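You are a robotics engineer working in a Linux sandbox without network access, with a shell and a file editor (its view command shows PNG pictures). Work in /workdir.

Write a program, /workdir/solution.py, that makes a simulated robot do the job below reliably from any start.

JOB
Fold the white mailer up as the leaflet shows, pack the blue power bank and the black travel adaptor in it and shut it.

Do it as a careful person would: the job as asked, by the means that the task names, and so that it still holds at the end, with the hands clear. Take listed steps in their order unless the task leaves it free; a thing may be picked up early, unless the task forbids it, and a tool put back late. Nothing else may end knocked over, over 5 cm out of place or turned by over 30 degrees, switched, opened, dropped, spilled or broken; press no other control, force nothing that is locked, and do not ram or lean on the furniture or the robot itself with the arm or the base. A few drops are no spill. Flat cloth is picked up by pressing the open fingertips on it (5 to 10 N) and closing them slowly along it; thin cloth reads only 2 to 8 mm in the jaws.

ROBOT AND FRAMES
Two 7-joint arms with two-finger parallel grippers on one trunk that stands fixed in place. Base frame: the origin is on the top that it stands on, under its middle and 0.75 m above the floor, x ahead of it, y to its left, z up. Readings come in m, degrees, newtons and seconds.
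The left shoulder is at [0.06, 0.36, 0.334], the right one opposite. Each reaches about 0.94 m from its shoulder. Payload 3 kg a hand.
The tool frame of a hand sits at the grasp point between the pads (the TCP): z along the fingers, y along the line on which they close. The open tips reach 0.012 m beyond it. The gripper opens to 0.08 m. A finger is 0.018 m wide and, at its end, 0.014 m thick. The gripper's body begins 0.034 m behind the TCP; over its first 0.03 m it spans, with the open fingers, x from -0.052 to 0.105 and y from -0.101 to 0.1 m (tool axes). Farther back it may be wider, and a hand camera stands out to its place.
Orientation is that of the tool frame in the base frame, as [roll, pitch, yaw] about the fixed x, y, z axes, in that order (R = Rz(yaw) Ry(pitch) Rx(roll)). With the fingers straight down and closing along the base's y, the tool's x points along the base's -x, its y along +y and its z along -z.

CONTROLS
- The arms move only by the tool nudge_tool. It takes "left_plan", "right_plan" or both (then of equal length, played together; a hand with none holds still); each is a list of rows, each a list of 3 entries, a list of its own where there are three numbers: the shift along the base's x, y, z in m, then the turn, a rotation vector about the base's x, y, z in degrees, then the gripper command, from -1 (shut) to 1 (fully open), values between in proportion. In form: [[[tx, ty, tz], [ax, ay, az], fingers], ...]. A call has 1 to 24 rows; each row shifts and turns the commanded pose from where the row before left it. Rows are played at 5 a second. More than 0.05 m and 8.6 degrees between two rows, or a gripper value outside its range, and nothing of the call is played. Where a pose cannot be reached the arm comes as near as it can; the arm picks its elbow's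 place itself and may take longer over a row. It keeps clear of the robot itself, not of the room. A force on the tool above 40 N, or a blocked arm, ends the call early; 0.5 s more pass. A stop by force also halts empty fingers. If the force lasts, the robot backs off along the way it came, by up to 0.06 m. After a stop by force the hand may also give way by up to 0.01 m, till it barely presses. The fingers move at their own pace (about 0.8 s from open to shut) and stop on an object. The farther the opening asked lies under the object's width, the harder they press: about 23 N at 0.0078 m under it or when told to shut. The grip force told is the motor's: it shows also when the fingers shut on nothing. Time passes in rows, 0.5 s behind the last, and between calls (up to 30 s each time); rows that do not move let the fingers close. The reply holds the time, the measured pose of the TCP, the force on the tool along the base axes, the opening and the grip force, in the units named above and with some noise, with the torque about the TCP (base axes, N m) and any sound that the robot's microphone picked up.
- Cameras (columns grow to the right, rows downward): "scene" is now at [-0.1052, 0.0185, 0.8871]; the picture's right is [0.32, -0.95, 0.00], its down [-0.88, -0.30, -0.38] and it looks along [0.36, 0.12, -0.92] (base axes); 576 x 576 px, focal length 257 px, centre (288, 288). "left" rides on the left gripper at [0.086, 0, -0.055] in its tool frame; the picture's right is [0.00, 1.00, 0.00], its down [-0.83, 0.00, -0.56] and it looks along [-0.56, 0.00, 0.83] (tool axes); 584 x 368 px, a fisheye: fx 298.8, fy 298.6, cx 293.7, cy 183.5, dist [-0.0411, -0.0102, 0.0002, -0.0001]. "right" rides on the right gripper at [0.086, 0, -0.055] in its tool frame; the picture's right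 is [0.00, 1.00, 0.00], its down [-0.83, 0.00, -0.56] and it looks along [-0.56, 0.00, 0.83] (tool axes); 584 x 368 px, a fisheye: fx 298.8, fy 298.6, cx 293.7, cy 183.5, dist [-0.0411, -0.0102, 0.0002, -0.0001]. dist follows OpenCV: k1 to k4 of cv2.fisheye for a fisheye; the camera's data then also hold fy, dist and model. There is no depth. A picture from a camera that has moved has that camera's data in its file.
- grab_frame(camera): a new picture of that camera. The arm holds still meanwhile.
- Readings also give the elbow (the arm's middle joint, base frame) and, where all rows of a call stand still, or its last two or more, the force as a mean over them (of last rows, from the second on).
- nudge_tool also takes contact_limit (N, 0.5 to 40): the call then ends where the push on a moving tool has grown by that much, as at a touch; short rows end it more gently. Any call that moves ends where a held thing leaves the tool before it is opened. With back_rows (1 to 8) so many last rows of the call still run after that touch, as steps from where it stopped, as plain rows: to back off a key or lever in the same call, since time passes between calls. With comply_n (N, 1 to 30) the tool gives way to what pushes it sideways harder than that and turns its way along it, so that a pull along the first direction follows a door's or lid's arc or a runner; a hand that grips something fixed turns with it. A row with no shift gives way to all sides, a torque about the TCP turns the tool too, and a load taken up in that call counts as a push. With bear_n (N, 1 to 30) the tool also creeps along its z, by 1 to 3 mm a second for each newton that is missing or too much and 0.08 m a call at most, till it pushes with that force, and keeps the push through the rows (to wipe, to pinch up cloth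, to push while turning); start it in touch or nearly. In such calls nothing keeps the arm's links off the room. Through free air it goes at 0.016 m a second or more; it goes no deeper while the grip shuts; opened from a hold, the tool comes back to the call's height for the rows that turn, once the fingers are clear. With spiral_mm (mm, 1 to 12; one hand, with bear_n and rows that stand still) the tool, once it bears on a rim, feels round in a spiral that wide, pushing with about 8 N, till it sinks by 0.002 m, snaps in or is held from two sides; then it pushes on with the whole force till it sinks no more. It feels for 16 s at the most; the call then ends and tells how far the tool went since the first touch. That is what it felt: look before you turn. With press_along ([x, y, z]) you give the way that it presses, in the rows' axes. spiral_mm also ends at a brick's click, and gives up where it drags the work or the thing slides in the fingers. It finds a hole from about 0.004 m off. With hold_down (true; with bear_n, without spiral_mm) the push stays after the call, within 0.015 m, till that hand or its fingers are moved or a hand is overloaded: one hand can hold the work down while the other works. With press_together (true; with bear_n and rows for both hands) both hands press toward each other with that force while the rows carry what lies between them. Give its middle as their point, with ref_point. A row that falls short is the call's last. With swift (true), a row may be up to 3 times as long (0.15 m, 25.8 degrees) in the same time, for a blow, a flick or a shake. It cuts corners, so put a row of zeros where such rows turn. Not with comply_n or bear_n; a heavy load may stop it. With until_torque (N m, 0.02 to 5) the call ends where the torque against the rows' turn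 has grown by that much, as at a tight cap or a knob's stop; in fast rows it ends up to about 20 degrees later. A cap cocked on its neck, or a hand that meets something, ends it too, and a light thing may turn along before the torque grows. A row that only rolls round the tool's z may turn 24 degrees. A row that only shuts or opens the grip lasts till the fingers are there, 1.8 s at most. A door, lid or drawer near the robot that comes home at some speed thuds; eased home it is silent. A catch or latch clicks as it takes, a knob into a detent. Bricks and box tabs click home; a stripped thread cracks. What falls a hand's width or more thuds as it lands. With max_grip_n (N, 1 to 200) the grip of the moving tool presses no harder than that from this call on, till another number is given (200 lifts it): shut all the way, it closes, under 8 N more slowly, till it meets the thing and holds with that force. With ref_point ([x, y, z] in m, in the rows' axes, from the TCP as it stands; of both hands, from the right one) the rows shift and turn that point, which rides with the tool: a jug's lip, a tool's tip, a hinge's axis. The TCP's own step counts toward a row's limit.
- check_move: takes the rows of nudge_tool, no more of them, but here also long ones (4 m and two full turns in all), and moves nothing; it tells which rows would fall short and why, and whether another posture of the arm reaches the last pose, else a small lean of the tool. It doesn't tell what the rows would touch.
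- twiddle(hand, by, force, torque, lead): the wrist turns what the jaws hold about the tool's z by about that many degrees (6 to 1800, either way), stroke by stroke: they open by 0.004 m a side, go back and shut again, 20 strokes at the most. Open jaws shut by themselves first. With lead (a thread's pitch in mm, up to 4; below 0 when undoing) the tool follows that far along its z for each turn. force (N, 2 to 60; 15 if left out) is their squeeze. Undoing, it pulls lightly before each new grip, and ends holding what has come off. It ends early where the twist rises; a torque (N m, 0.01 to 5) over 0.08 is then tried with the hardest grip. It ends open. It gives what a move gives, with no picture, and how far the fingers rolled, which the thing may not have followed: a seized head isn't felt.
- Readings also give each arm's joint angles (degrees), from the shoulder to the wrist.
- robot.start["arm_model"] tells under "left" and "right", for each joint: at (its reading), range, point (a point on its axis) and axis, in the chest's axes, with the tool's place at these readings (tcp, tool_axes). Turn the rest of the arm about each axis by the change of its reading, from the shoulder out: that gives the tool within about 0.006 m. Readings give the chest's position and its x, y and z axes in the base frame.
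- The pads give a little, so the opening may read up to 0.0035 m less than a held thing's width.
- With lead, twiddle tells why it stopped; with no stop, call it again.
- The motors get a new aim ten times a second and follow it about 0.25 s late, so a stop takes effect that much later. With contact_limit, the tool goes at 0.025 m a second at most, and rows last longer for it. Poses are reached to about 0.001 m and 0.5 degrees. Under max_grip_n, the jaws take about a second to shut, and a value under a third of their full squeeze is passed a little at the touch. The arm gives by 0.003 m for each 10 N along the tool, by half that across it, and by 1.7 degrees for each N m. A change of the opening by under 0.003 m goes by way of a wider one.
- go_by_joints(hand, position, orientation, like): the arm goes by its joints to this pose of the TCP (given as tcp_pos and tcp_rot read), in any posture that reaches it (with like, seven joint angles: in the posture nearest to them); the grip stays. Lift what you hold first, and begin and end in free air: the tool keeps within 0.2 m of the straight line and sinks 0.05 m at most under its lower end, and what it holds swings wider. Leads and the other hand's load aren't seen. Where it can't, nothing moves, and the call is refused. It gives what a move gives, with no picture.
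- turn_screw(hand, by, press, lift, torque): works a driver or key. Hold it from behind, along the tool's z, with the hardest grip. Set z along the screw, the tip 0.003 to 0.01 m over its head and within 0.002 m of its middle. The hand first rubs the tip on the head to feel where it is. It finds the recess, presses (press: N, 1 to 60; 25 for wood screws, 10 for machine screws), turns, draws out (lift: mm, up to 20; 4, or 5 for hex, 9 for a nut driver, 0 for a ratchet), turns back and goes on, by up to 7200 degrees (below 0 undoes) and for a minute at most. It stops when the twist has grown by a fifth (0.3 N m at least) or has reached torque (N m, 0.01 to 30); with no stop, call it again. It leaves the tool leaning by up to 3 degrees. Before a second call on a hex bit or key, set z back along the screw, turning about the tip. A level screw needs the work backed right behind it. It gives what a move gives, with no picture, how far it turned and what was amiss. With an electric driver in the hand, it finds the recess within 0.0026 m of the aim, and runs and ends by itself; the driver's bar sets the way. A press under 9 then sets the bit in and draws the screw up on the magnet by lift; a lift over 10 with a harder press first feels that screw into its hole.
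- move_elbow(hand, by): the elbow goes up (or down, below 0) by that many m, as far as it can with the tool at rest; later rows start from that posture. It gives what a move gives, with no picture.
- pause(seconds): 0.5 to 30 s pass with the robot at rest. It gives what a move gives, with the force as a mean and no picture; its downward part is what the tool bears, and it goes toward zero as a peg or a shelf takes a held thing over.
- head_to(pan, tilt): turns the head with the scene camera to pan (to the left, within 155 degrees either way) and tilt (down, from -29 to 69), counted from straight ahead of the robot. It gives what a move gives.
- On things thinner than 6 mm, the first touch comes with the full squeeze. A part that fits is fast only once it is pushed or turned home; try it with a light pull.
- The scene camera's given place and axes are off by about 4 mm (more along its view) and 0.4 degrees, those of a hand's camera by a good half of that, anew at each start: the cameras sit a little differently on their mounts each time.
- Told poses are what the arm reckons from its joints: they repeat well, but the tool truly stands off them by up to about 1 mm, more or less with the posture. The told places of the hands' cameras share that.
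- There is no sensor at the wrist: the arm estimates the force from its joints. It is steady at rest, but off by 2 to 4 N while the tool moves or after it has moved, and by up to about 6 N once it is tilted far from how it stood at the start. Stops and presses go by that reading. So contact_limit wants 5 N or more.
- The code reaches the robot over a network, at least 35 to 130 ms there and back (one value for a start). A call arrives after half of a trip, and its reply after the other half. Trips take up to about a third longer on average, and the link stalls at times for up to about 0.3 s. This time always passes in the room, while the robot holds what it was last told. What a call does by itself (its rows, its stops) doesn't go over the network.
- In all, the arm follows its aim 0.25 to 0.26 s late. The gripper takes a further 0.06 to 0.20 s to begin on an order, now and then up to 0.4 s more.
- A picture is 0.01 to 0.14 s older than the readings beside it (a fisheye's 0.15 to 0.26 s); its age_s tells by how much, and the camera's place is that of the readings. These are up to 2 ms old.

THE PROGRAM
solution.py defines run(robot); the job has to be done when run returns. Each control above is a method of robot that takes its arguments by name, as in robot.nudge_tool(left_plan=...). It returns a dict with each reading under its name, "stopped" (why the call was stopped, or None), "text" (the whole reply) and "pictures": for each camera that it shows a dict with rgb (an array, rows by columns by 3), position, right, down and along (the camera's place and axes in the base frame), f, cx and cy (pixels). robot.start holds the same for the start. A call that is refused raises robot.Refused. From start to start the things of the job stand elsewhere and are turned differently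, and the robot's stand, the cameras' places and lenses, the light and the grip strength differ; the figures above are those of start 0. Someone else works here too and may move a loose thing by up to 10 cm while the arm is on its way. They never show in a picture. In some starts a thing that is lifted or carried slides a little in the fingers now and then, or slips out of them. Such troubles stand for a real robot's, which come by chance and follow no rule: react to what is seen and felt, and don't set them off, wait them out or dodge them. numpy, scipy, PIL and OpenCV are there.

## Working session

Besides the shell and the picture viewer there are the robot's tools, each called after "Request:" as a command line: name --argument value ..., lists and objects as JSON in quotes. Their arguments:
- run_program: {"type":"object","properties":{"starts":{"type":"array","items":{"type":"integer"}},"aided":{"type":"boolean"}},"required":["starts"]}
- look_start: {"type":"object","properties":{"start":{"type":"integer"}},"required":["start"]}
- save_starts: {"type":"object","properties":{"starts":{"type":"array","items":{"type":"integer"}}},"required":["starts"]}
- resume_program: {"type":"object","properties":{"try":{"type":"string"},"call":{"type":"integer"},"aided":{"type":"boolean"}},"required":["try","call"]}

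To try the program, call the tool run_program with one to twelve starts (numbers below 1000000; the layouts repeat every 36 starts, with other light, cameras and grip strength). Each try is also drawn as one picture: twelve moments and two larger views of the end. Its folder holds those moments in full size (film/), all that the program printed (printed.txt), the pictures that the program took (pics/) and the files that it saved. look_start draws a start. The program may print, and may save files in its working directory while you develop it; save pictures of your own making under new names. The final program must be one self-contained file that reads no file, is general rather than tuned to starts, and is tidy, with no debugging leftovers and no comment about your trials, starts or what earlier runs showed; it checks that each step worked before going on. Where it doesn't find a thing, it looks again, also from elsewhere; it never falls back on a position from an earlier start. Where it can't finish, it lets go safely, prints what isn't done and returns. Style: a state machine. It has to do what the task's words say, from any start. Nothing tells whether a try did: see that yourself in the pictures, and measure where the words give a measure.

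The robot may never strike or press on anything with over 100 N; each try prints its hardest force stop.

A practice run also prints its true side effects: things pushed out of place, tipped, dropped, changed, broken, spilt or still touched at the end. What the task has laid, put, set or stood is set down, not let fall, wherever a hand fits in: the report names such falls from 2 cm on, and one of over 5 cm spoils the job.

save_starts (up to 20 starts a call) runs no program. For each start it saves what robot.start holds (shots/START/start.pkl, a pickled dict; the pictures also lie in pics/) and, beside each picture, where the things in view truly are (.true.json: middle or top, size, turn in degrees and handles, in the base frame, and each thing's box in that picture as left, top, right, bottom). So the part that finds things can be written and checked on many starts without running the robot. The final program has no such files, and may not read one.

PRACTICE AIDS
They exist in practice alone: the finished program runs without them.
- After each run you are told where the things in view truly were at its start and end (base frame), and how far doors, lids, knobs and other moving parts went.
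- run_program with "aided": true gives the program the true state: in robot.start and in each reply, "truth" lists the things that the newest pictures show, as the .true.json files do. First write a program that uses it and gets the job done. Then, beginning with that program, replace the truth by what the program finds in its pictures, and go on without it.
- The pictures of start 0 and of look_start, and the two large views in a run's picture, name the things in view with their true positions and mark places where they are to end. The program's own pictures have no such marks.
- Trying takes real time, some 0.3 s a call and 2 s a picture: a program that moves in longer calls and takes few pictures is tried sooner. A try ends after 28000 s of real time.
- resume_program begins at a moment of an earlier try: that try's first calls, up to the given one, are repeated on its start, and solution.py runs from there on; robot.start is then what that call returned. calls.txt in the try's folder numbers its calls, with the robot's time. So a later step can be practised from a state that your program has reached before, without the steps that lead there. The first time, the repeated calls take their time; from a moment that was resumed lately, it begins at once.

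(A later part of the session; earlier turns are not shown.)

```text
truly, parts that move: white mailer right front ear turns from 90 (shut) to 0 (open) degrees: -0 at the start, -9 to 146.7 on the way, 89.6 at the end; white mailer left front ear turns from 90 (shut) to 0 (open) degrees: -0 at the start, -9 to 147 on the way, 89.6 at the end; white mailer front wall turns from 90 (shut) to 0 (open) degrees: 0 at the start, 0 to 139.4 on the way, 89.7 at the end; white mailer left inner wall turns from 90 (shut) to 0 (open) degrees: 0 at the start, 0 to 110.4 on the way, 98.1 at the end; white mailer left wall top turns from 90 (shut) to 0 (open) degrees: 0 at the start, 0 to 99.3 on the way, 81.3 at the end; white mailer left outer wall turns from 90 (shut) to 0 (open) degrees: 0 at the start, -0.1 to 90.3 on the way, 89.7 at the end; white mailer left back ear turns from 90 (shut) to 0 (open) degrees: 0 at the start, -2.4 to 153.7 on the way, 89.6 at the end; white mailer left lid wing turns from 90 (shut) to 0 (open) degrees: 0 at the start, 0 to 154.3 on the way, 89.2 at the end
Done.

start 149: the program ran to its end; ended at 1144 s after 666 calls; force stops 6, the hardest at 49 N; side effects: none; picture: runs/085_start149/film.png
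truly, at the start (base frame, m): white mailer middle [0.212, 0.016, 0.002], turned 59.0 degrees; blue power bank middle [0.206, -0.252, 0.011], turned -46.0 degrees; white mailer inside top [0.208, 0.018, 0.003], turned 59.0 degrees; black travel adaptor middle [0.334, 0.416, 0.013], turned -58.0 degrees; white mailer right inner wall middle [0.32, 0.195, 0.002], turned to 0.0 degrees (shut 90.0, open 0.0); white mailer right wall top middle [0.3, 0.161, 0.002], turned to 0.0 degrees (shut 90.0, open 0.0); white mailer right front ear middle [0.355, 0.067, 0.002], turned to -0.0 degrees (shut 90.0, open 0.0); white mailer right outer wall middle [0.279, 0.127, 0.002], turned to 0.0 degrees (shut 90.0, open 0.0)
truly, at the end (base frame, m): white mailer middle [0.27, -0.002, 0.002], turned -91.0 degrees; white mailer right wall top middle [0.268, -0.092, 0.075], turned to 80.5 degrees (shut 90.0, open 0.0); white mailer left wall top middle [0.271, 0.088, 0.075], turned to 81.3 degrees (shut 90.0, open 0.0); white mailer left back ear middle [0.306, 0.087, 0.037], turned to 89.6 degrees (shut 90.0, open 0.0); white mailer right outer wall middle [0.268, -0.096, 0.038], turned to 89.7 degrees (shut 90.0, open 0.0); white mailer left outer wall middle [0.271, 0.091, 0.038], turned to 89.7 degrees (shut 90.0, open 0.0); white mailer right lid wing middle [0.273, -0.085, 0.045], turned to 89.2 degrees (shut 90.0, open 0.0); white mailer right inner wall middle [0.268, -0.089, 0.04], turned to 98.8 degrees (shut 90.0, open 0.0); white mailer left inner wall middle [0.271, 0.084, 0.04], turned to 98.1 degrees (shut 90.0, open 0.0); white mailer back wall middle [0.332, -0.003, 0.038], turned to 88.6 degrees (shut 90.0, open 0.0); white mailer lid middle [0.273, -0.002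, 0.072], turned to 93.6 degrees (shut 90.0, open 0.0)
truly, parts that move: white mailer right inner wall turns from 90 (shut) to 0 (open) degrees: 0 at the start, 0 to 106.8 on the way, 98.8 at the end; white mailer right wall top turns from 90 (shut) to 0 (open) degrees: 0 at the start, -0.1 to 99.8 on the way, 80.5 at the end; white mailer right front ear turns from 90 (shut) to 0 (open) degrees: -0 at the start, -9 to 146.6 on the way, 89.6 at the end; white mailer right outer wall turns from 90 (shut) to 0 (open) degrees: 0 at the start, -0.6 to 90.3 on the way, 89.7 at the end; white mailer left front ear turns from 90 (shut) to 0 (open) degrees: -0 at the start, -9 to 147.3 on the way, 89.6 at the end; white mailer front wall turns from 90 (shut) to 0 (open) degrees: 0 at the start, 0 to 139.4 on the way, 89.4 at the end; white mailer left outer wall turns from 90 (shut) to 0 (open) degrees: 0 at the start, -0.1 to 90.3 on the way, 89.7 at the end; white mailer left wall top turns from 90 (shut) to 0 (open) degrees: 0 at the start, 0 to 99.4 on the way, 81.3 at the end
Done.

start 151: the program ran to its end; ended at 1206 s after 702 calls; force stops 3, the hardest at 40 N; side effects: none; picture: runs/085_start151/film.png
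truly, at the start (base frame, m): white mailer middle [0.239, 0.196, 0.002], turned 108.0 degrees; blue power bank middle [0.257, -0.156, 0.011], turned -61.0 degrees; white mailer inside top [0.236, 0.194, 0.003], turned 108.0 degrees; black travel adaptor middle [0.222, 0.56, 0.013], turned -123.0 degrees; folded teal t-shirt middle [-0.004, 0.798, 0.031], turned 91.0 degrees; folded teal t-shirt middle [-0.013, 0.793, 0.01], turned 89.0 degrees; white mailer left front ear middle [0.368, 0.115, 0.002], turned to -0.0 degrees (shut 90.0, open 0.0); white mailer left inner wall middle [0.306, -0.003, 0.002], turned to 0.0 degrees (shut 90.0, open 0.0); white mailer left wall top middle [0.293, 0.034, 0.002], turned to 0.0 degrees (shut 90.0, open 0.0); white mailer front wall middle [0.332, 0.227, 0.002], turned to 0.0 degrees (shut 90.0, open 0.0); white mailer left outer wall middle [0.281, 0.072, 0.002], turned to 0.0 degrees (shut 90.0, open 0.0)
truly, at the end (base frame, m): white mailer middle [0.276, 0.0, 0.002], turned -91.0 degrees; white mailer left wall top middle [0.277, 0.09, 0.075], turned to 79.9 degrees (shut 90.0, open 0.0); white mailer right wall top middle [0.275, -0.091, 0.075], turned to 81.0 degrees (shut 90.0, open 0.0); white mailer left back ear middle [0.31, 0.089, 0.036], turned to 89.6 degrees (shut 90.0, open 0.0); white mailer left outer wall middle [0.277, 0.093, 0.038], turned to 89.7 degrees (shut 90.0, open 0.0); white mailer right outer wall middle [0.275, -0.094, 0.038], turned to 89.7 degrees (shut 90.0, open 0.0); white mailer left inner wall middle [0.277, 0.086, 0.04], turned to 99.4 degrees (shut 90.0, open 0.0); white mailer right lid wing middle [0.276, -0.083, 0.045], turned to 89.2 degrees (shut 90.0, open 0.0); white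 mailer right inner wall middle [0.275, -0.087, 0.04], turned to 98.3 degrees (shut 90.0, open 0.0); white mailer back wall middle [0.337, -0.001, 0.038], turned to 90.8 degrees (shut 90.0, open 0.0); white mailer lid middle [0.276, 0.0, 0.072], turned to 91.4 degrees (shut 90.0, open 0.0)
truly, parts that move: white mailer left front ear turns from 90 (shut) to 0 (open) degrees: -0 at the start, -9.7 to 147.3 on the way, 89.6 at the end; white mailer left inner wall turns from 90 (shut) to 0 (open) degrees: 0 at the start, -1 to 109.8 on the way, 99.4 at the end; white mailer left wall top turns from 90 (shut) to 0 (open) degrees: 0 at the start, -1.1 to 99.2 on the way, 79.9 at the end; white mailer front wall turns from 90 (shut) to 0 (open) degrees: 0 at the start, 0 to 139.8 on the way, 89.5 at the end; white mailer left outer wall turns from 90 (shut) to 0 (open) degrees: 0 at the start, -0.1 to 90.3 on the way, 89.7 at the end; white mailer right front ear turns from 90 (shut) to 0 (open) degrees: -0 at the start, -9.7 to 146.8 on the way, 89.6 at the end; white mailer right wall top turns from 90 (shut) to 0 (open) degrees: 0 at the start, -0.1 to 99.3 on the way, 81 at the end; white mailer right inner wall turns from 90 (shut) to 0 (open) degrees: 0 at the start, 0 to 108.6 on the way, 98.3 at the end
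While packing the power bank and the adaptor: the black travel adaptor is not where it was.
Done.

start 153: the program ran to its end; ended at 1007 s after 607 calls; force stops 4, the hardest at 42 N; side effects: none; picture: runs/085_start153/film.png
truly, at the start (base frame, m): white mailer middle [0.077, 0.155, 0.002], turned -91.0 degrees; blue power bank middle [0.261, 0.552, 0.011], turned 72.0 degrees; white mailer inside top [0.081, 0.155, 0.003], turned -91.0 degrees; black travel adaptor middle [0.256, -0.165, 0.013], turned 87.0 degrees; yellow long-sleeved t-shirt middle [0.565, 0.044, 0.024], its own corners (two of the hem, then the upper outer ends) [[0.627, 0.084, 0.009], [0.631, 0.044, 0.006], [0.601, -0.035, 0.008], [0.488, 0.052, 0.006]], the middle of its top edge [0.589, -0.038, 0.006], 18% lying open; laundry tray middle [0.56, 0.19, 0.02], turned -90.0 degrees; red t-shirt middle [0.552, 0.34, 0.023], its own corners (two of the hem, then the upper outer ends) [[0.636, 0.308, 0.007], [0.553, 0.295, 0.026], [0.521, 0.388, 0.006], [0.629, 0.224, 0.006]], the middle of its top edge [0.461, 0.346, 0.008], 25% lying open; mailer leaflet middle [0.591, 0.748, 0.133], turned -91.0 degrees; white mailer tuck flap middle [0.365, 0.149, 0.002], turned to -0.0 degrees (shut 90.0, open 0.0); white mailer left lid wing middle [0.274, 0.26, 0.002], turned to 0.0 degrees (shut 90.0, open 0.0); white mailer right lid wing middle [0.27, 0.041, 0.002], turned to 0.0 degrees (shut 90.0, open 0.0)
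truly, at the end (base frame, m): white mailer middle [0.266, -0.002, 0.002], turned -90.0 degrees; folded teal t-shirt middle [0.305, -0.398, 0.031], turned -89.0 degrees; red t-shirt middle [0.552, 0.34, 0.023], its own corners (two of the hem, then the upper outer ends) [[0.636, 0.308, 0.007], [0.553, 0.295, 0.026], [0.521, 0.388, 0.006], [0.629, 0.224, 0.006]], the middle of its top edge [0.461, 0.346, 0.008], 25% lying open; folded teal t-shirt middle [0.313, -0.393, 0.01], turned -91.0 degrees; laundry tray middle [0.56, 0.19, 0.02], turned -90.0 degrees; white mailer right wall top middle [0.266, -0.092, 0.075], turned to 80.8 degrees (shut 90.0, open 0.0); white mailer left wall top middle [0.266, 0.088, 0.075], turned to 80.2 degrees (shut 90.0, open 0.0); white mailer left back ear middle [0.3, 0.088, 0.037], turned to 89.6 degrees (shut 90.0, open 0.0); white mailer right outer wall middle [0.266, -0.096, 0.038], turned to 89.7 degrees (shut 90.0, open 0.0); white mailer right lid wing middle [0.27, -0.084, 0.045], turned to 89.2 degrees (shut 90.0, open 0.0); white mailer left outer wall middle [0.266, 0.091, 0.038], turned to 89.7 degrees (shut 90.0, open 0.0); white mailer right inner wall middle [0.266, -0.088, 0.04], turned to 98.6 degrees (shut 90.0, open 0.0); white mailer left inner wall middle [0.266, 0.084, 0.04], turned to 99.2 degrees (shut 90.0, open 0.0); yellow long-sleeved t-shirt middle [0.565, 0.044, 0.024], its own corners (two of the hem, then the upper outer ends) [[0.627, 0.084, 0.009], [0.631, 0.044, 0.006], [0.601, -0.035, 0.008], [0.488, 0.052, 0.006]], the middle of its top edge [0.589, -0.038, 0.006], 18% lying open; white mailer back wall middle [0.328, -0.002, 0.038], turned to 89.1 degrees (shut 90.0, open 0.0); white mailer lid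 middle [0.268, -0.002, 0.072], turned to 93.1 degrees (shut 90.0, open 0.0)
truly, parts that move: white mailer tuck flap turns from 90 (shut) to 0 (open) degrees: -0 at the start, -0 to 120 on the way, 86.4 at the end; white mailer left lid wing turns from 90 (shut) to 0 (open) degrees: 0 at the start, -0.2 to 152 on the way, 89.2 at the end; white mailer right lid wing turns from 90 (shut) to 0 (open) degrees: 0 at the start, 0 to 153.4 on the way, 89.2 at the end; white mailer left back ear turns from 90 (shut) to 0 (open) degrees: 0 at the start, -4 to 153.1 on the way, 89.6 at the end; white mailer right back ear turns from 90 (shut) to 0 (open) degrees: 0 at the start, -4 to 153.4 on the way, 89.6 at the end; white mailer lid turns from 90 (shut) to 0 (open) degrees: -0 at the start, -137.3 to 93.1 on the way, 93.1 at the end; white mailer back wall turns from 90 (shut) to 0 (open) degrees: -0 at the start, -0.1 to 136.6 on the way, 89.1 at the end; white mailer right inner wall turns from 90 (shut) to 0 (open) degrees: 0 at the start, -0.1 to 106.3 on the way, 98.6 at the end
Done.

start 154: the program ran to its end; ended at 1176 s after 690 calls; force stops 4, the hardest at 40 N; side effects: none; picture: runs/085_start154/film.png
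truly, at the start (base frame, m): white mailer middle [0.265, 0.287, 0.002], turned 101.0 degrees; blue power bank middle [0.188, -0.15, 0.011], turned -120.0 degrees; white mailer inside top [0.261, 0.286, 0.003], turned 101.0 degrees; black travel adaptor middle [0.178, 0.56, 0.013], turned 124.0 degrees; folded teal t-shirt middle [-0.004, 0.798, 0.031], turned 91.0 degrees; folded teal t-shirt middle [-0.013, 0.793, 0.01], turned 89.0 degrees; white mailer left front ear middle [0.383, 0.19, 0.002], turned to -0.0 degrees (shut 90.0, open 0.0); white mailer left inner wall middle [0.306, 0.082, 0.002], turned to 0.0 degrees (shut 90.0, open 0.0); white mailer left wall top middle [0.298, 0.12, 0.002], turned to 0.0 degrees (shut 90.0, open 0.0); white mailer left outer wall middle [0.291, 0.16, 0.002], turned to 0.0 degrees (shut 90.0, open 0.0); white mailer front wall middle [0.361, 0.306, 0.002], turned to 0.0 degrees (shut 90.0, open 0.0); white mailer left back ear middle [0.193, 0.153, 0.002], turned to 0.0 degrees (shut 90.0, open 0.0)
truly, at the end (base frame, m): white mailer middle [0.275, -0.002, 0.002], turned -91.0 degrees; white mailer right wall top middle [0.273, -0.092, 0.075], turned to 80.1 degrees (shut 90.0, open 0.0); white mailer left wall top middle [0.276, 0.088, 0.075], turned to 79.8 degrees (shut 90.0, open 0.0); white mailer left back ear middle [0.31, 0.088, 0.037], turned to 89.6 degrees (shut 90.0, open 0.0); white mailer right outer wall middle [0.273, -0.095, 0.038], turned to 89.7 degrees (shut 90.0, open 0.0); white mailer left outer wall middle [0.276, 0.092, 0.038], turned to 89.7 degrees (shut 90.0, open 0.0); white mailer right lid wing middle [0.276, -0.084, 0.045], turned to 89.2 degrees (shut 90.0, open 0.0); white mailer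 right inner wall middle [0.273, -0.088, 0.04], turned to 99.3 degrees (shut 90.0, open 0.0); white mailer left inner wall middle [0.276, 0.084, 0.04], turned to 99.5 degrees (shut 90.0, open 0.0); white mailer back wall middle [0.336, -0.003, 0.038], turned to 89.7 degrees (shut 90.0, open 0.0); white mailer lid middle [0.277, -0.002, 0.072], turned to 92.5 degrees (shut 90.0, open 0.0)
truly, parts that move: white mailer left front ear turns from 90 (shut) to 0 (open) degrees: -0 at the start, -9.6 to 147.9 on the way, 89.6 at the end; white mailer left inner wall turns from 90 (shut) to 0 (open) degrees: 0 at the start, -1.1 to 109.5 on the way, 99.5 at the end; white mailer left wall top turns from 90 (shut) to 0 (open) degrees: 0 at the start, -1 to 99.4 on the way, 79.8 at the end; white mailer left outer wall turns from 90 (shut) to 0 (open) degrees: 0 at the start, -0.1 to 90.3 on the way, 89.7 at the end; white mailer front wall turns from 90 (shut) to 0 (open) degrees: 0 at the start, 0 to 139.7 on the way, 89.8 at the end; white mailer left back ear turns from 90 (shut) to 0 (open) degrees: 0 at the start, -3.2 to 152.5 on the way, 89.6 at the end; white mailer right front ear turns from 90 (shut) to 0 (open) degrees: -0 at the start, -9.6 to 146.1 on the way, 89.6 at the end; white mailer right outer wall turns from 90 (shut) to 0 (open) degrees: 0 at the start, -0.8 to 90.3 on the way, 89.7 at the end
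Done.

start 156: the program ran to its end; ended at 1223 s after 694 calls; force stops 2, the hardest at 40 N; side effects: none; picture: runs/085_start156/film.png
truly, at the start (base frame, m): white mailer middle [0.244, 0.17, 0.002], turned 64.0 degrees; blue power bank middle [0.184, -0.209, 0.011], turned 107.0 degrees; white mailer inside top [0.241, 0.172, 0.003], turned 64.0 degrees; black travel adaptor middle [0.248, 0.561, 0.013], turned 144.0 degrees; white mailer front wall middle [0.332, 0.128, 0.002], turned to 0.0 degrees (shut 90.0, open 0.0); white mailer right front ear middle [0.382, 0.234, 0.002], turned to -0.0 degrees (shut 90.0, open 0.0); white mailer right inner wall middle [0.335, 0.358, 0.002], turned to 0.0 degrees (shut 90.0, open 0.0); white mailer left front ear middle [0.281, 0.022, 0.002], turned to -0.0 degrees (shut 90.0, open 0.0); white mailer right wall top middle [0.318, 0.323, 0.002], turned to 0.0 degrees (shut 90.0, open 0.0); white mailer right outer wall middle [0.301, 0.287, 0.002], turned to 0.0 degrees (shut 90.0, open 0.0)
truly, at the end (base frame, m): white mailer middle [0.274, -0.002, 0.002], turned -90.0 degrees; white mailer right wall top middle [0.273, -0.092, 0.075], turned to 78.2 degrees (shut 90.0, open 0.0); white mailer left wall top middle [0.275, 0.088, 0.075], turned to 80.0 degrees (shut 90.0, open 0.0); white mailer left back ear middle [0.308, 0.088, 0.037], turned to 89.6 degrees (shut 90.0, open 0.0); white mailer right outer wall middle [0.273, -0.096, 0.038], turned to 89.7 degrees (shut 90.0, open 0.0); white mailer right lid wing middle [0.276, -0.084, 0.045], turned to 89.2 degrees (shut 90.0, open 0.0); white mailer left outer wall middle [0.275, 0.091, 0.038], turned to 89.7 degrees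 (shut 90.0, open 0.0); white mailer right inner wall middle [0.274, -0.088, 0.04], turned to 101.1 degrees (shut 90.0, open 0.0); white mailer left inner wall middle [0.274, 0.084, 0.04], turned to 99.3 degrees (shut 90.0, open 0.0); white mailer back wall middle [0.336, -0.002, 0.038], turned to 90.0 degrees (shut 90.0, open 0.0); white mailer lid middle [0.276, -0.002, 0.072], turned to 92.2 degrees (shut 90.0, open 0.0)
truly, parts that move: white mailer front wall turns from 90 (shut) to 0 (open) degrees: 0 at the start, 0 to 139.3 on the way, 89.7 at the end; white mailer right front ear turns from 90 (shut) to 0 (open) degrees: -0 at the start, -8.8 to 146.7 on the way, 89.6 at the end; white mailer right inner wall turns from 90 (shut) to 0 (open) degrees: 0 at the start, -1.1 to 109.6 on the way, 101.1 at the end; white mailer left front ear turns from 90 (shut) to 0 (open) degrees: -0 at the start, -14 to 147.4 on the way, 89.6 at the end; white mailer right wall top turns from 90 (shut) to 0 (open) degrees: 0 at the start, -0.9 to 99.7 on the way, 78.2 at the end; white mailer right outer wall turns from 90 (shut) to 0 (open) degrees: 0 at the start, -0.3 to 90.3 on the way, 89.7 at the end; white mailer right back ear turns from 90 (shut) to 0 (open) degrees: 0 at the start, -1.5 to 153.7 on the way, 89.6 at the end; white mailer left inner wall turns from 90 (shut) to 0 (open) degrees: 0 at the start, 0 to 110.7 on the way, 99.3 at the end
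Done.

start 160: the program ran to its end; ended at 1226 s after 721 calls; force stops 2, the hardest at 40 N; side effects: none; picture: runs/085_start160/film.png
truly, at the start (base frame, m): white mailer middle [0.271, 0.351, 0.002], turned 111.0 degrees; blue power bank middle [0.313, -0.063, 0.011], turned 160.0 degrees; white mailer inside top [0.267, 0.35, 0.003], turned 111.0 degrees; black travel adaptor middle [0.029, 0.696, 0.013], turned 41.0 degrees; folded teal t-shirt middle [-0.004, 0.898, 0.031], turned 91.0 degrees; white mailer right inner wall middle [0.195, 0.546, 0.002], turned to 0.0 degrees (shut 90.0, open 0.0); folded teal t-shirt middle [-0.013, 0.893, 0.01], turned 89.0 degrees; white mailer left inner wall middle [0.347, 0.157, 0.002], turned to 0.0 degrees (shut 90.0, open 0.0); white mailer right wall top middle [0.209, 0.509, 0.002], turned to 0.0 degrees (shut 90.0, open 0.0); white mailer left front ear middle [0.404, 0.277, 0.002], turned to -0.0 degrees (shut 90.0, open 0.0); white mailer left wall top middle [0.333, 0.193, 0.002], turned to 0.0 degrees (shut 90.0, open 0.0); white mailer right outer wall middle [0.224, 0.472, 0.002], turned to 0.0 degrees (shut 90.0, open 0.0); white mailer right front ear middle [0.318, 0.496, 0.002], turned to -0.0 degrees (shut 90.0, open 0.0); white mailer left outer wall middle [0.319, 0.23, 0.002], turned to 0.0 degrees (shut 90.0, open 0.0); white mailer right back ear middle [0.138, 0.425, 0.002], turned to 0.0 degrees (shut 90.0, open 0.0)
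truly, at the end (base frame, m): white mailer middle [0.268, -0.005, 0.002], turned -90.0 degrees; white mailer right wall top middle [0.268, -0.095, 0.075], turned to 81.2 degrees (shut 90.0, open 0.0); white mailer left wall top middle [0.269, 0.086, 0.075], turned to 80.5 degrees (shut 90.0, open 0.0); white mailer left back ear middle [0.303, 0.085, 0.037], turned to 89.6 degrees (shut 90.0, open 0.0); white mailer right outer wall middle [0.268, -0.098, 0.038], turned to 89.7 degrees (shut 90.0, open 0.0); white mailer right lid wing middle [0.272, -0.087, 0.045], turned to 89.2 degrees (shut 90.0, open 0.0); white mailer right inner wall middle [0.268, -0.091, 0.04], turned to 98.1 degrees (shut 90.0, open 0.0); white mailer left outer wall middle [0.269, 0.089, 0.038], turned to 89.7 degrees (shut 90.0, open 0.0); white mailer left inner wall middle [0.269, 0.082, 0.04], turned to 98.9 degrees (shut 90.0, open 0.0); white mailer back wall middle [0.331, -0.005, 0.038], turned to 88.5 degrees (shut 90.0, open 0.0); white mailer lid middle [0.272, -0.005, 0.072], turned to 93.7 degrees (shut 90.0, open 0.0)
truly, parts that move: white mailer right inner wall turns from 90 (shut) to 0 (open) degrees: 0 at the start, 0 to 99.9 on the way, 98.1 at the end; white mailer left inner wall turns from 90 (shut) to 0 (open) degrees: 0 at the start, -1.1 to 108.7 on the way, 98.9 at the end; white mailer right wall top turns from 90 (shut) to 0 (open) degrees: 0 at the start, 0 to 99.5 on the way, 81.2 at the end; white mailer left front ear turns from 90 (shut) to 0 (open) degrees: -0 at the start, -8.4 to 147.2 on the way, 89.6 at the end; white mailer left wall top turns from 90 (shut) to 0 (open) degrees: 0 at the start, -1.1 to 99.6 on the way, 80.5 at the end; white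 mailer right outer wall turns from 90 (shut) to 0 (open) degrees: 0 at the start, -0.1 to 90.3 on the way, 89.7 at the end; white mailer right front ear turns from 90 (shut) to 0 (open) degrees: -0 at the start, -8.4 to 147.4 on the way, 89.6 at the end; white mailer left outer wall turns from 90 (shut) to 0 (open) degrees: 0 at the start, -0.1 to 90.3 on the way, 89.7 at the end
While making room: the fingers did not get the blue power bank.
Done.

start 163: the program ran to its end; ended at 1068 s after 636 calls; force stops 3, the hardest at 40 N; side effects: none; picture: runs/085_start163/film.png
truly, at the start (base frame, m): white mailer middle [0.094, 0.197, 0.002], turned -10.0 degrees; blue power bank middle [0.25, -0.121, 0.011], turned -97.0 degrees; white mailer inside top [0.095, 0.2, 0.003], turned -10.0 degrees; black travel adaptor middle [0.003, 0.641, 0.013], turned -72.0 degrees; folded teal t-shirt middle [-0.054, 0.848, 0.031], turned 91.0 degrees; folded teal t-shirt middle [-0.063, 0.843, 0.01], turned 89.0 degrees; white mailer tuck flap middle [0.144, 0.479, 0.002], turned to -0.0 degrees (shut 90.0, open 0.0); white mailer right inner wall middle [0.3, 0.16, 0.002], turned to 0.0 degrees (shut 90.0, open 0.0); white mailer left lid wing middle [0.02, 0.407, 0.002], turned to 0.0 degrees (shut 90.0, open 0.0)
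truly, at the end (base frame, m): white mailer middle [0.269, 0.0, 0.002], turned -91.0 degrees; white mailer left wall top middle [0.271, 0.09, 0.075], turned to 80.4 degrees (shut 90.0, open 0.0); white mailer right wall top middle [0.268, -0.09, 0.075], turned to 80.5 degrees (shut 90.0, open 0.0); white mailer left back ear middle [0.305, 0.09, 0.037], turned to 89.6 degrees (shut 90.0, open 0.0); white mailer left outer wall middle [0.271, 0.094, 0.038], turned to 89.7 degrees (shut 90.0, open 0.0); white mailer right outer wall middle [0.268, -0.093, 0.038], turned to 89.7 degrees (shut 90.0, open 0.0); white mailer right lid wing middle [0.271, -0.082, 0.045], turned to 89.2 degrees (shut 90.0, open 0.0); white mailer left inner wall middle [0.27, 0.087, 0.04], turned to 99.0 degrees (shut 90.0, open 0.0); white mailer right inner wall middle [0.268, -0.086, 0.04], turned to 98.8 degrees (shut 90.0, open 0.0); white mailer back wall middle [0.331, -0.001, 0.038], turned to 89.6 degrees (shut 90.0, open 0.0); white mailer lid middle [0.271, 0.0, 0.072], turned to 92.6 degrees (shut 90.0, open 0.0)
truly, parts that move: white mailer tuck flap turns from 90 (shut) to 0 (open) degrees: -0 at the start, -0 to 114.2 on the way, 87 at the end; white mailer right inner wall turns from 90 (shut) to 0 (open) degrees: 0 at the start, 0 to 110.8 on the way, 98.8 at the end; white mailer left lid wing turns from 90 (shut) to 0 (open) degrees: 0 at the start, 0 to 153.1 on the way, 89.2 at the end; white mailer right lid wing turns from 90 (shut) to 0 (open) degrees: 0 at the start, 0 to 153.1 on the way, 89.2 at the end; white mailer right back ear turns from 90 (shut) to 0 (open) degrees: 0 at the start, -3.8 to 152.7 on the way, 89.6 at the end; white mailer lid turns from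 90 (shut) to 0 (open) degrees: -0 at the start, -136.2 to 92.6 on the way, 92.6 at the end; white mailer right wall top turns from 90 (shut) to 0 (open) degrees: 0 at the start, -0.3 to 99.2 on the way, 80.5 at the end; white mailer right outer wall turns from 90 (shut) to 0 (open) degrees: 0 at the start, 0 to 90.3 on the way, 89.7 at the end
Done.

start 165: the program ran to its end; ended at 1286 s after 718 calls; force stops 3, the hardest at 40 N; side effects: none; picture: runs/085_start165/film.png
truly, at the start (base frame, m): white mailer middle [0.139, 0.166, 0.002], turned 121.0 degrees; blue power bank middle [0.155, -0.131, 0.011], turned -120.0 degrees; white mailer inside top [0.136, 0.164, 0.003], turned 121.0 degrees; black travel adaptor middle [0.148, 0.607, 0.013], turned -19.0 degrees; folded teal t-shirt middle [-0.054, 0.848, 0.031], turned 91.0 degrees; folded teal t-shirt middle [-0.063, 0.843, 0.01], turned 89.0 degrees
truly, at the end (base frame, m): white mailer middle [0.271, -0.002, 0.002], turned -90.0 degrees; white mailer right wall top middle [0.27, -0.092, 0.075], turned to 81.0 degrees (shut 90.0, open 0.0); white mailer left wall top middle [0.271, 0.088, 0.075], turned to 81.8 degrees (shut 90.0, open 0.0); white mailer left back ear middle [0.305, 0.088, 0.037], turned to 89.6 degrees (shut 90.0, open 0.0); white mailer right outer wall middle [0.27, -0.095, 0.038], turned to 89.7 degrees (shut 90.0, open 0.0); white mailer left outer wall middle [0.271, 0.092, 0.038], turned to 89.7 degrees (shut 90.0, open 0.0); white mailer right lid wing middle [0.273, -0.084, 0.045], turned to 89.2 degrees (shut 90.0, open 0.0); white mailer right inner wall middle [0.27, -0.088, 0.04], turned to 98.4 degrees (shut 90.0, open 0.0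); white mailer left inner wall middle [0.271, 0.085, 0.04], turned to 97.6 degrees (shut 90.0, open 0.0); white mailer back wall middle [0.332, -0.002, 0.038], turned to 89.8 degrees (shut 90.0, open 0.0); white mailer lid middle [0.272, -0.002, 0.072], turned to 92.4 degrees (shut 90.0, open 0.0)
truly, parts that move: white mailer right front ear turns from 90 (shut) to 0 (open) degrees: -0 at the start, -8.9 to 147.1 on the way, 89.6 at the end; white mailer front wall turns from 90 (shut) to 0 (open) degrees: 0 at the start, 0 to 139.4 on the way, 89.9 at the end; white mailer left inner wall turns from 90 (shut) to 0 (open) degrees: 0 at the start, -0.8 to 99 on the way, 97.6 at the end; white mailer left wall top turns from 90 (shut) to 0 (open) degrees: 0 at the start, -0.6 to 99.3 on the way, 81.8 at the end; white mailer left outer wall turns from 90 (shut) to 0 (open) degrees: 0 at the start, -0.3 to 90.3 on the way, 89.7 at the end; white mailer left front ear turns from 90 (shut) to 0 (open) degrees: -0 at the start, -13.5 to 146.7 on the way, 89.6 at the end; white mailer right outer wall turns from 90 (shut) to 0 (open) degrees: 0 at the start, 0 to 90.3 on the way, 89.7 at the end; white mailer left back ear turns from 90 (shut) to 0 (open) degrees: 0 at the start, -2.1 to 153.8 on the way, 89.6 at the end
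Done.

start 168: the program ran to its end; ended at 1320 s after 828 calls; force stops 7, the hardest at 40 N; side effects: ml bank was dropped, not set down; blue power bank was let fall 8 cm into its place; picture: runs/085_start168/film.png
truly, at the start (base frame, m): white mailer middle [0.16, 0.188, 0.002], turned -140.0 degrees; blue power bank middle [0.12, 0.568, 0.011], turned -107.0 degrees; white mailer inside top [0.162, 0.185, 0.003], turned -140.0 degrees; black travel adaptor middle [0.089, -0.173, 0.013], turned -122.0 degrees; yellow long-sleeved t-shirt middle [0.565, 0.044, 0.024], its own corners (two of the hem, then the upper outer ends) [[0.627, 0.084, 0.009], [0.631, 0.044, 0.006], [0.601, -0.035, 0.008], [0.488, 0.052, 0.006]], the middle of its top edge [0.589, -0.038, 0.006], 18% lying open; laundry tray middle [0.56, 0.19, 0.02], turned -90.0 degrees; white mailer left lid wing middle [0.369, 0.111, 0.002], turned to 0.0 degrees (shut 90.0, open 0.0); white mailer tuck flap middle [0.346, -0.031, 0.002], turned to -0.0 degrees (shut 90.0, open 0.0); white mailer lid middle [0.286, 0.04, 0.002], turned to -0.0 degrees (shut 90.0, open 0.0)
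truly, at the end (base frame, m): white mailer middle [0.28, 0.0, 0.002], turned -90.0 degrees; blue power bank middle [0.369, 0.399, 0.011], turned 31.0 degrees; white mailer inside top [0.284, 0.0, 0.003], turned -90.0 degrees; black travel adaptor middle [0.3, 0.662, 0.013], turned 52.0 degrees; folded teal t-shirt middle [0.305, -0.398, 0.031], turned -89.0 degrees; red t-shirt middle [0.554, 0.342, 0.023], its own corners (two of the hem, then the upper outer ends) [[0.639, 0.311, 0.007], [0.556, 0.297, 0.025], [0.523, 0.389, 0.006], [0.633, 0.227, 0.006]], the middle of its top edge [0.463, 0.347, 0.008], 26% lying open; folded teal t-shirt middle [0.313, -0.393, 0.01], turned -91.0 degrees; white mailer right lid wing middle [0.397, -0.084, 0.112], turned to 87.3 degrees (shut 90.0, open 0.0); white mailer left lid wing middle [0.398, 0.083, 0.112], turned to 87.2 degrees (shut 90.0, open 0.0); laundry tray middle [0.564, 0.192, 0.02], turned -89.0 degrees; white mailer right wall top middle [0.279, -0.09, 0.075], turned to 82.1 degrees (shut 90.0, open 0.0); white mailer left wall top middle [0.28, 0.09, 0.075], turned to 79.8 degrees (shut 90.0, open 0.0); white mailer left back ear middle [0.314, 0.09, 0.037], turned to 89.6 degrees (shut 90.0, open 0.0); white mailer right outer wall middle [0.279, -0.093, 0.038], turned to 89.7 degrees (shut 90.0, open 0.0); white mailer left outer wall middle [0.28, 0.094, 0.038], turned to 89.7 degrees (shut 90.0, open 0.0); white mailer right inner wall middle [0.279, -0.086, 0.039], turned to 97.2 degrees (shut 90.0, open 0.0)
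truly, parts that move: white mailer left lid wing turns from 90 (shut) to 0 (open) degrees: 0 at the start, -0.3 to 154 on the way, 87.2 at the end; white mailer tuck flap turns from 90 (shut) to 0 (open) degrees: -0 at the start, -0 to 107.6 on the way, 58.7 at the end; white mailer lid turns from 90 (shut) to 0 (open) degrees: -0 at the start, -135.5 to 1.3 on the way, -79.1 at the end; white mailer left inner wall turns from 90 (shut) to 0 (open) degrees: 0 at the start, 0 to 108.6 on the way, 99.5 at the end; white mailer left wall top turns from 90 (shut) to 0 (open) degrees: 0 at the start, 0 to 99.6 on the way, 79.8 at the end; white mailer left outer wall turns from 90 (shut) to 0 (open) degrees: 0 at the start, -0.1 to 90.3 on the way, 89.7 at the end; white mailer left front ear turns from 90 (shut) to 0 (open) degrees: -0 at the start, -10 to 146.7 on the way, 89.6 at the end; white mailer left back ear turns from 90 (shut) to 0 (open) degrees: 0 at the start, -1.9 to 152.9 on the way, 89.6 at the end
While packing the power bank and the adaptor: the blue power bank slipped out of the fingers.
While packing the power bank and the adaptor: a finger came down on the blue power bank.
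While packing the power bank and the adaptor: a finger came down on the blue power bank.
While packing the power bank and the adaptor: a finger came down on the blue power bank.
While packing the power bank and the adaptor: a finger came down on the blue power bank.
While packing the power bank and the adaptor: a finger came down on the blue power bank.
While packing the power bank and the adaptor: a finger came down on the blue power bank.
While packing the power bank and the adaptor: a finger came down on the blue power bank.
While packing the power bank and the adaptor: a finger came down on the blue power bank.
While packing the power bank and the adaptor: a finger came down on the blue power bank.
While packing the power bank and the adaptor: a finger came down on the blue power bank.
While packing the power bank and the adaptor: a finger came down on the blue power bank.
While packing the power bank and the adaptor: a finger came down on the blue power bank.
While packing the power bank and the adaptor: a finger came down on the blue power bank.
While packing the power bank and the adaptor: a finger came down on the blue power bank.
While packing the power bank and the adaptor: a finger came down on the blue power bank.
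Not done: packing the power bank and the adaptor, shutting the lid.
```

View /workdir/runs/085_start168/film.png

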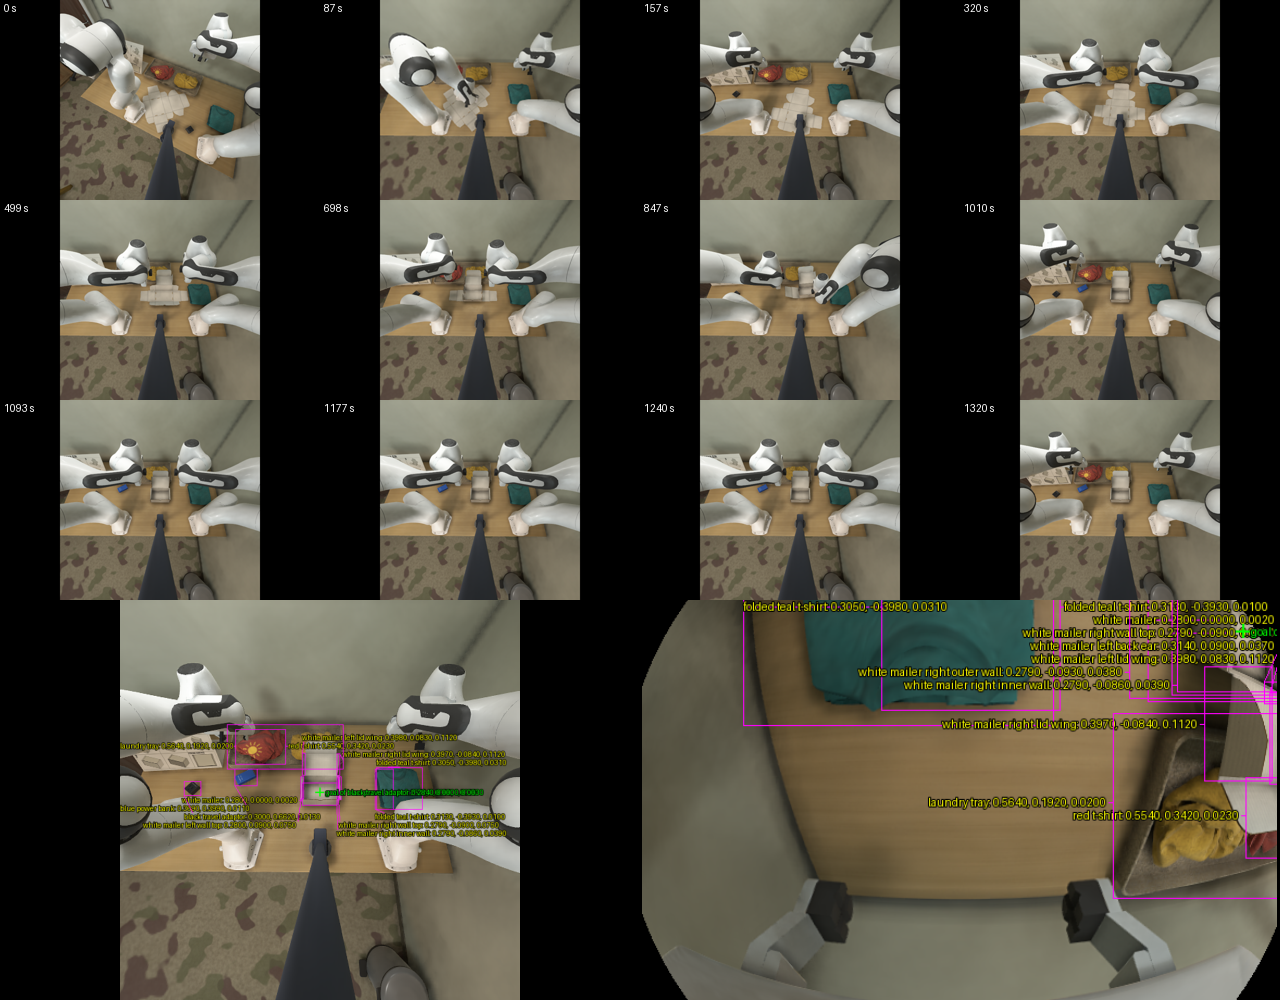

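```bash
cd /workdir; ls runs/085_start168 runs/085_start168/film; ls runs/085_start168/pics | wc -l; sed -n '595,680p' runs/085_start168/calls.txt | cut -c1-200
```

```text
runs/085_start168:
calls.txt
film
film.png
pics
printed.txt
solution.py

runs/085_start168/film:
00_0s.png
01_87s.png
02_157s.png
03_320s.png
04_499s.png
05_698s.png
06_847s.png
07_1010s.png
08_1093s.png
09_1177s.png
10_1240s.png
11_1320s.png
308
595 1034.5 s go_by_joints
596 1036.3 s nudge_tool
597 1037.5 s pause
598 1037.6 s grab_frame
599 1038.8 s nudge_tool
600 1040.4 s nudge_tool
601 1041.2 s nudge_tool
602 1042.6 s nudge_tool
603 1044.4 s nudge_tool
604 1045.2 s nudge_tool
605 1047.2 s go_by_joints
606 1049.4 s go_by_joints
607 1050.5 s pause
608 1050.6 s grab_frame
609 1050.7 s grab_frame
610 1050.8 s grab_frame
611 1053.1 s go_by_joints
612 1055.2 s go_by_joints
613 1057.0 s nudge_tool
614 1058.1 s pause
615 1058.3 s grab_frame
616 1059.5 s nudge_tool
617 1061.1 s nudge_tool
618 1061.9 s nudge_tool
619 1062.7 s nudge_tool
620 1064.1 s nudge_tool
621 1065.9 s nudge_tool
622 1066.7 s nudge_tool
623 1068.7 s go_by_joints
624 1070.8 s go_by_joints
625 1072.0 s pause
626 1072.1 s grab_frame
627 1072.2 s grab_frame
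628 1072.3 s grab_frame
629 1074.6 s go_by_joints
630 1076.7 s go_by_joints
631 1078.5 s nudge_tool
632 1079.6 s pause
633 1079.7 s grab_frame
634 1080.8 s nudge_tool
635 1082.3 s nudge_tool
636 1083.1 s nudge_tool
637 1084.5 s nudge_tool
638 1086.3 s nudge_tool
639 1087.2 s nudge_tool
640 1089.2 s go_by_joints
641 1091.3 s go_by_joints
642 1092.4 s pause
643 1092.5 s grab_frame
644 1092.7 s grab_frame
645 1092.8 s grab_frame
646 1095.0 s go_by_joints
647 1097.2 s go_by_joints
648 1099.0 s nudge_tool
649 1100.1 s pause
650 1100.2 s grab_frame
651 1101.4 s nudge_tool
652 1103.1 s nudge_tool
653 1103.9 s nudge_tool
654 1105.3 s nudge_tool
655 1107.2 s nudge_tool
656 1108.0 s nudge_tool
657 1110.0 s go_by_joints
658 1112.2 s go_by_joints
659 1113.3 s pause
660 1113.4 s grab_frame
661 1113.5 s grab_frame
662 1113.7 s grab_frame
663 1116.0 s go_by_joints
664 1118.0 s go_by_joints
665 1119.9 s nudge_tool
666 1121.0 s pause
667 1121.1 s grab_frame
668 1122.3 s nudge_tool
669 1123.9 s nudge_tool
670 1124.8 s nudge_tool
671 1126.2 s nudge_tool
672 1128.0 s nudge_tool
673 1128.8 s nudge_tool
674 1130.8 s go_by_joints
675 1132.9 s go_by_joints
676 1134.0 s pause
677 1134.1 s grab_frame
678 1134.3 s grab_frame
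679 1134.4 s grab_frame
680 1136.7 s go_by_joints
```

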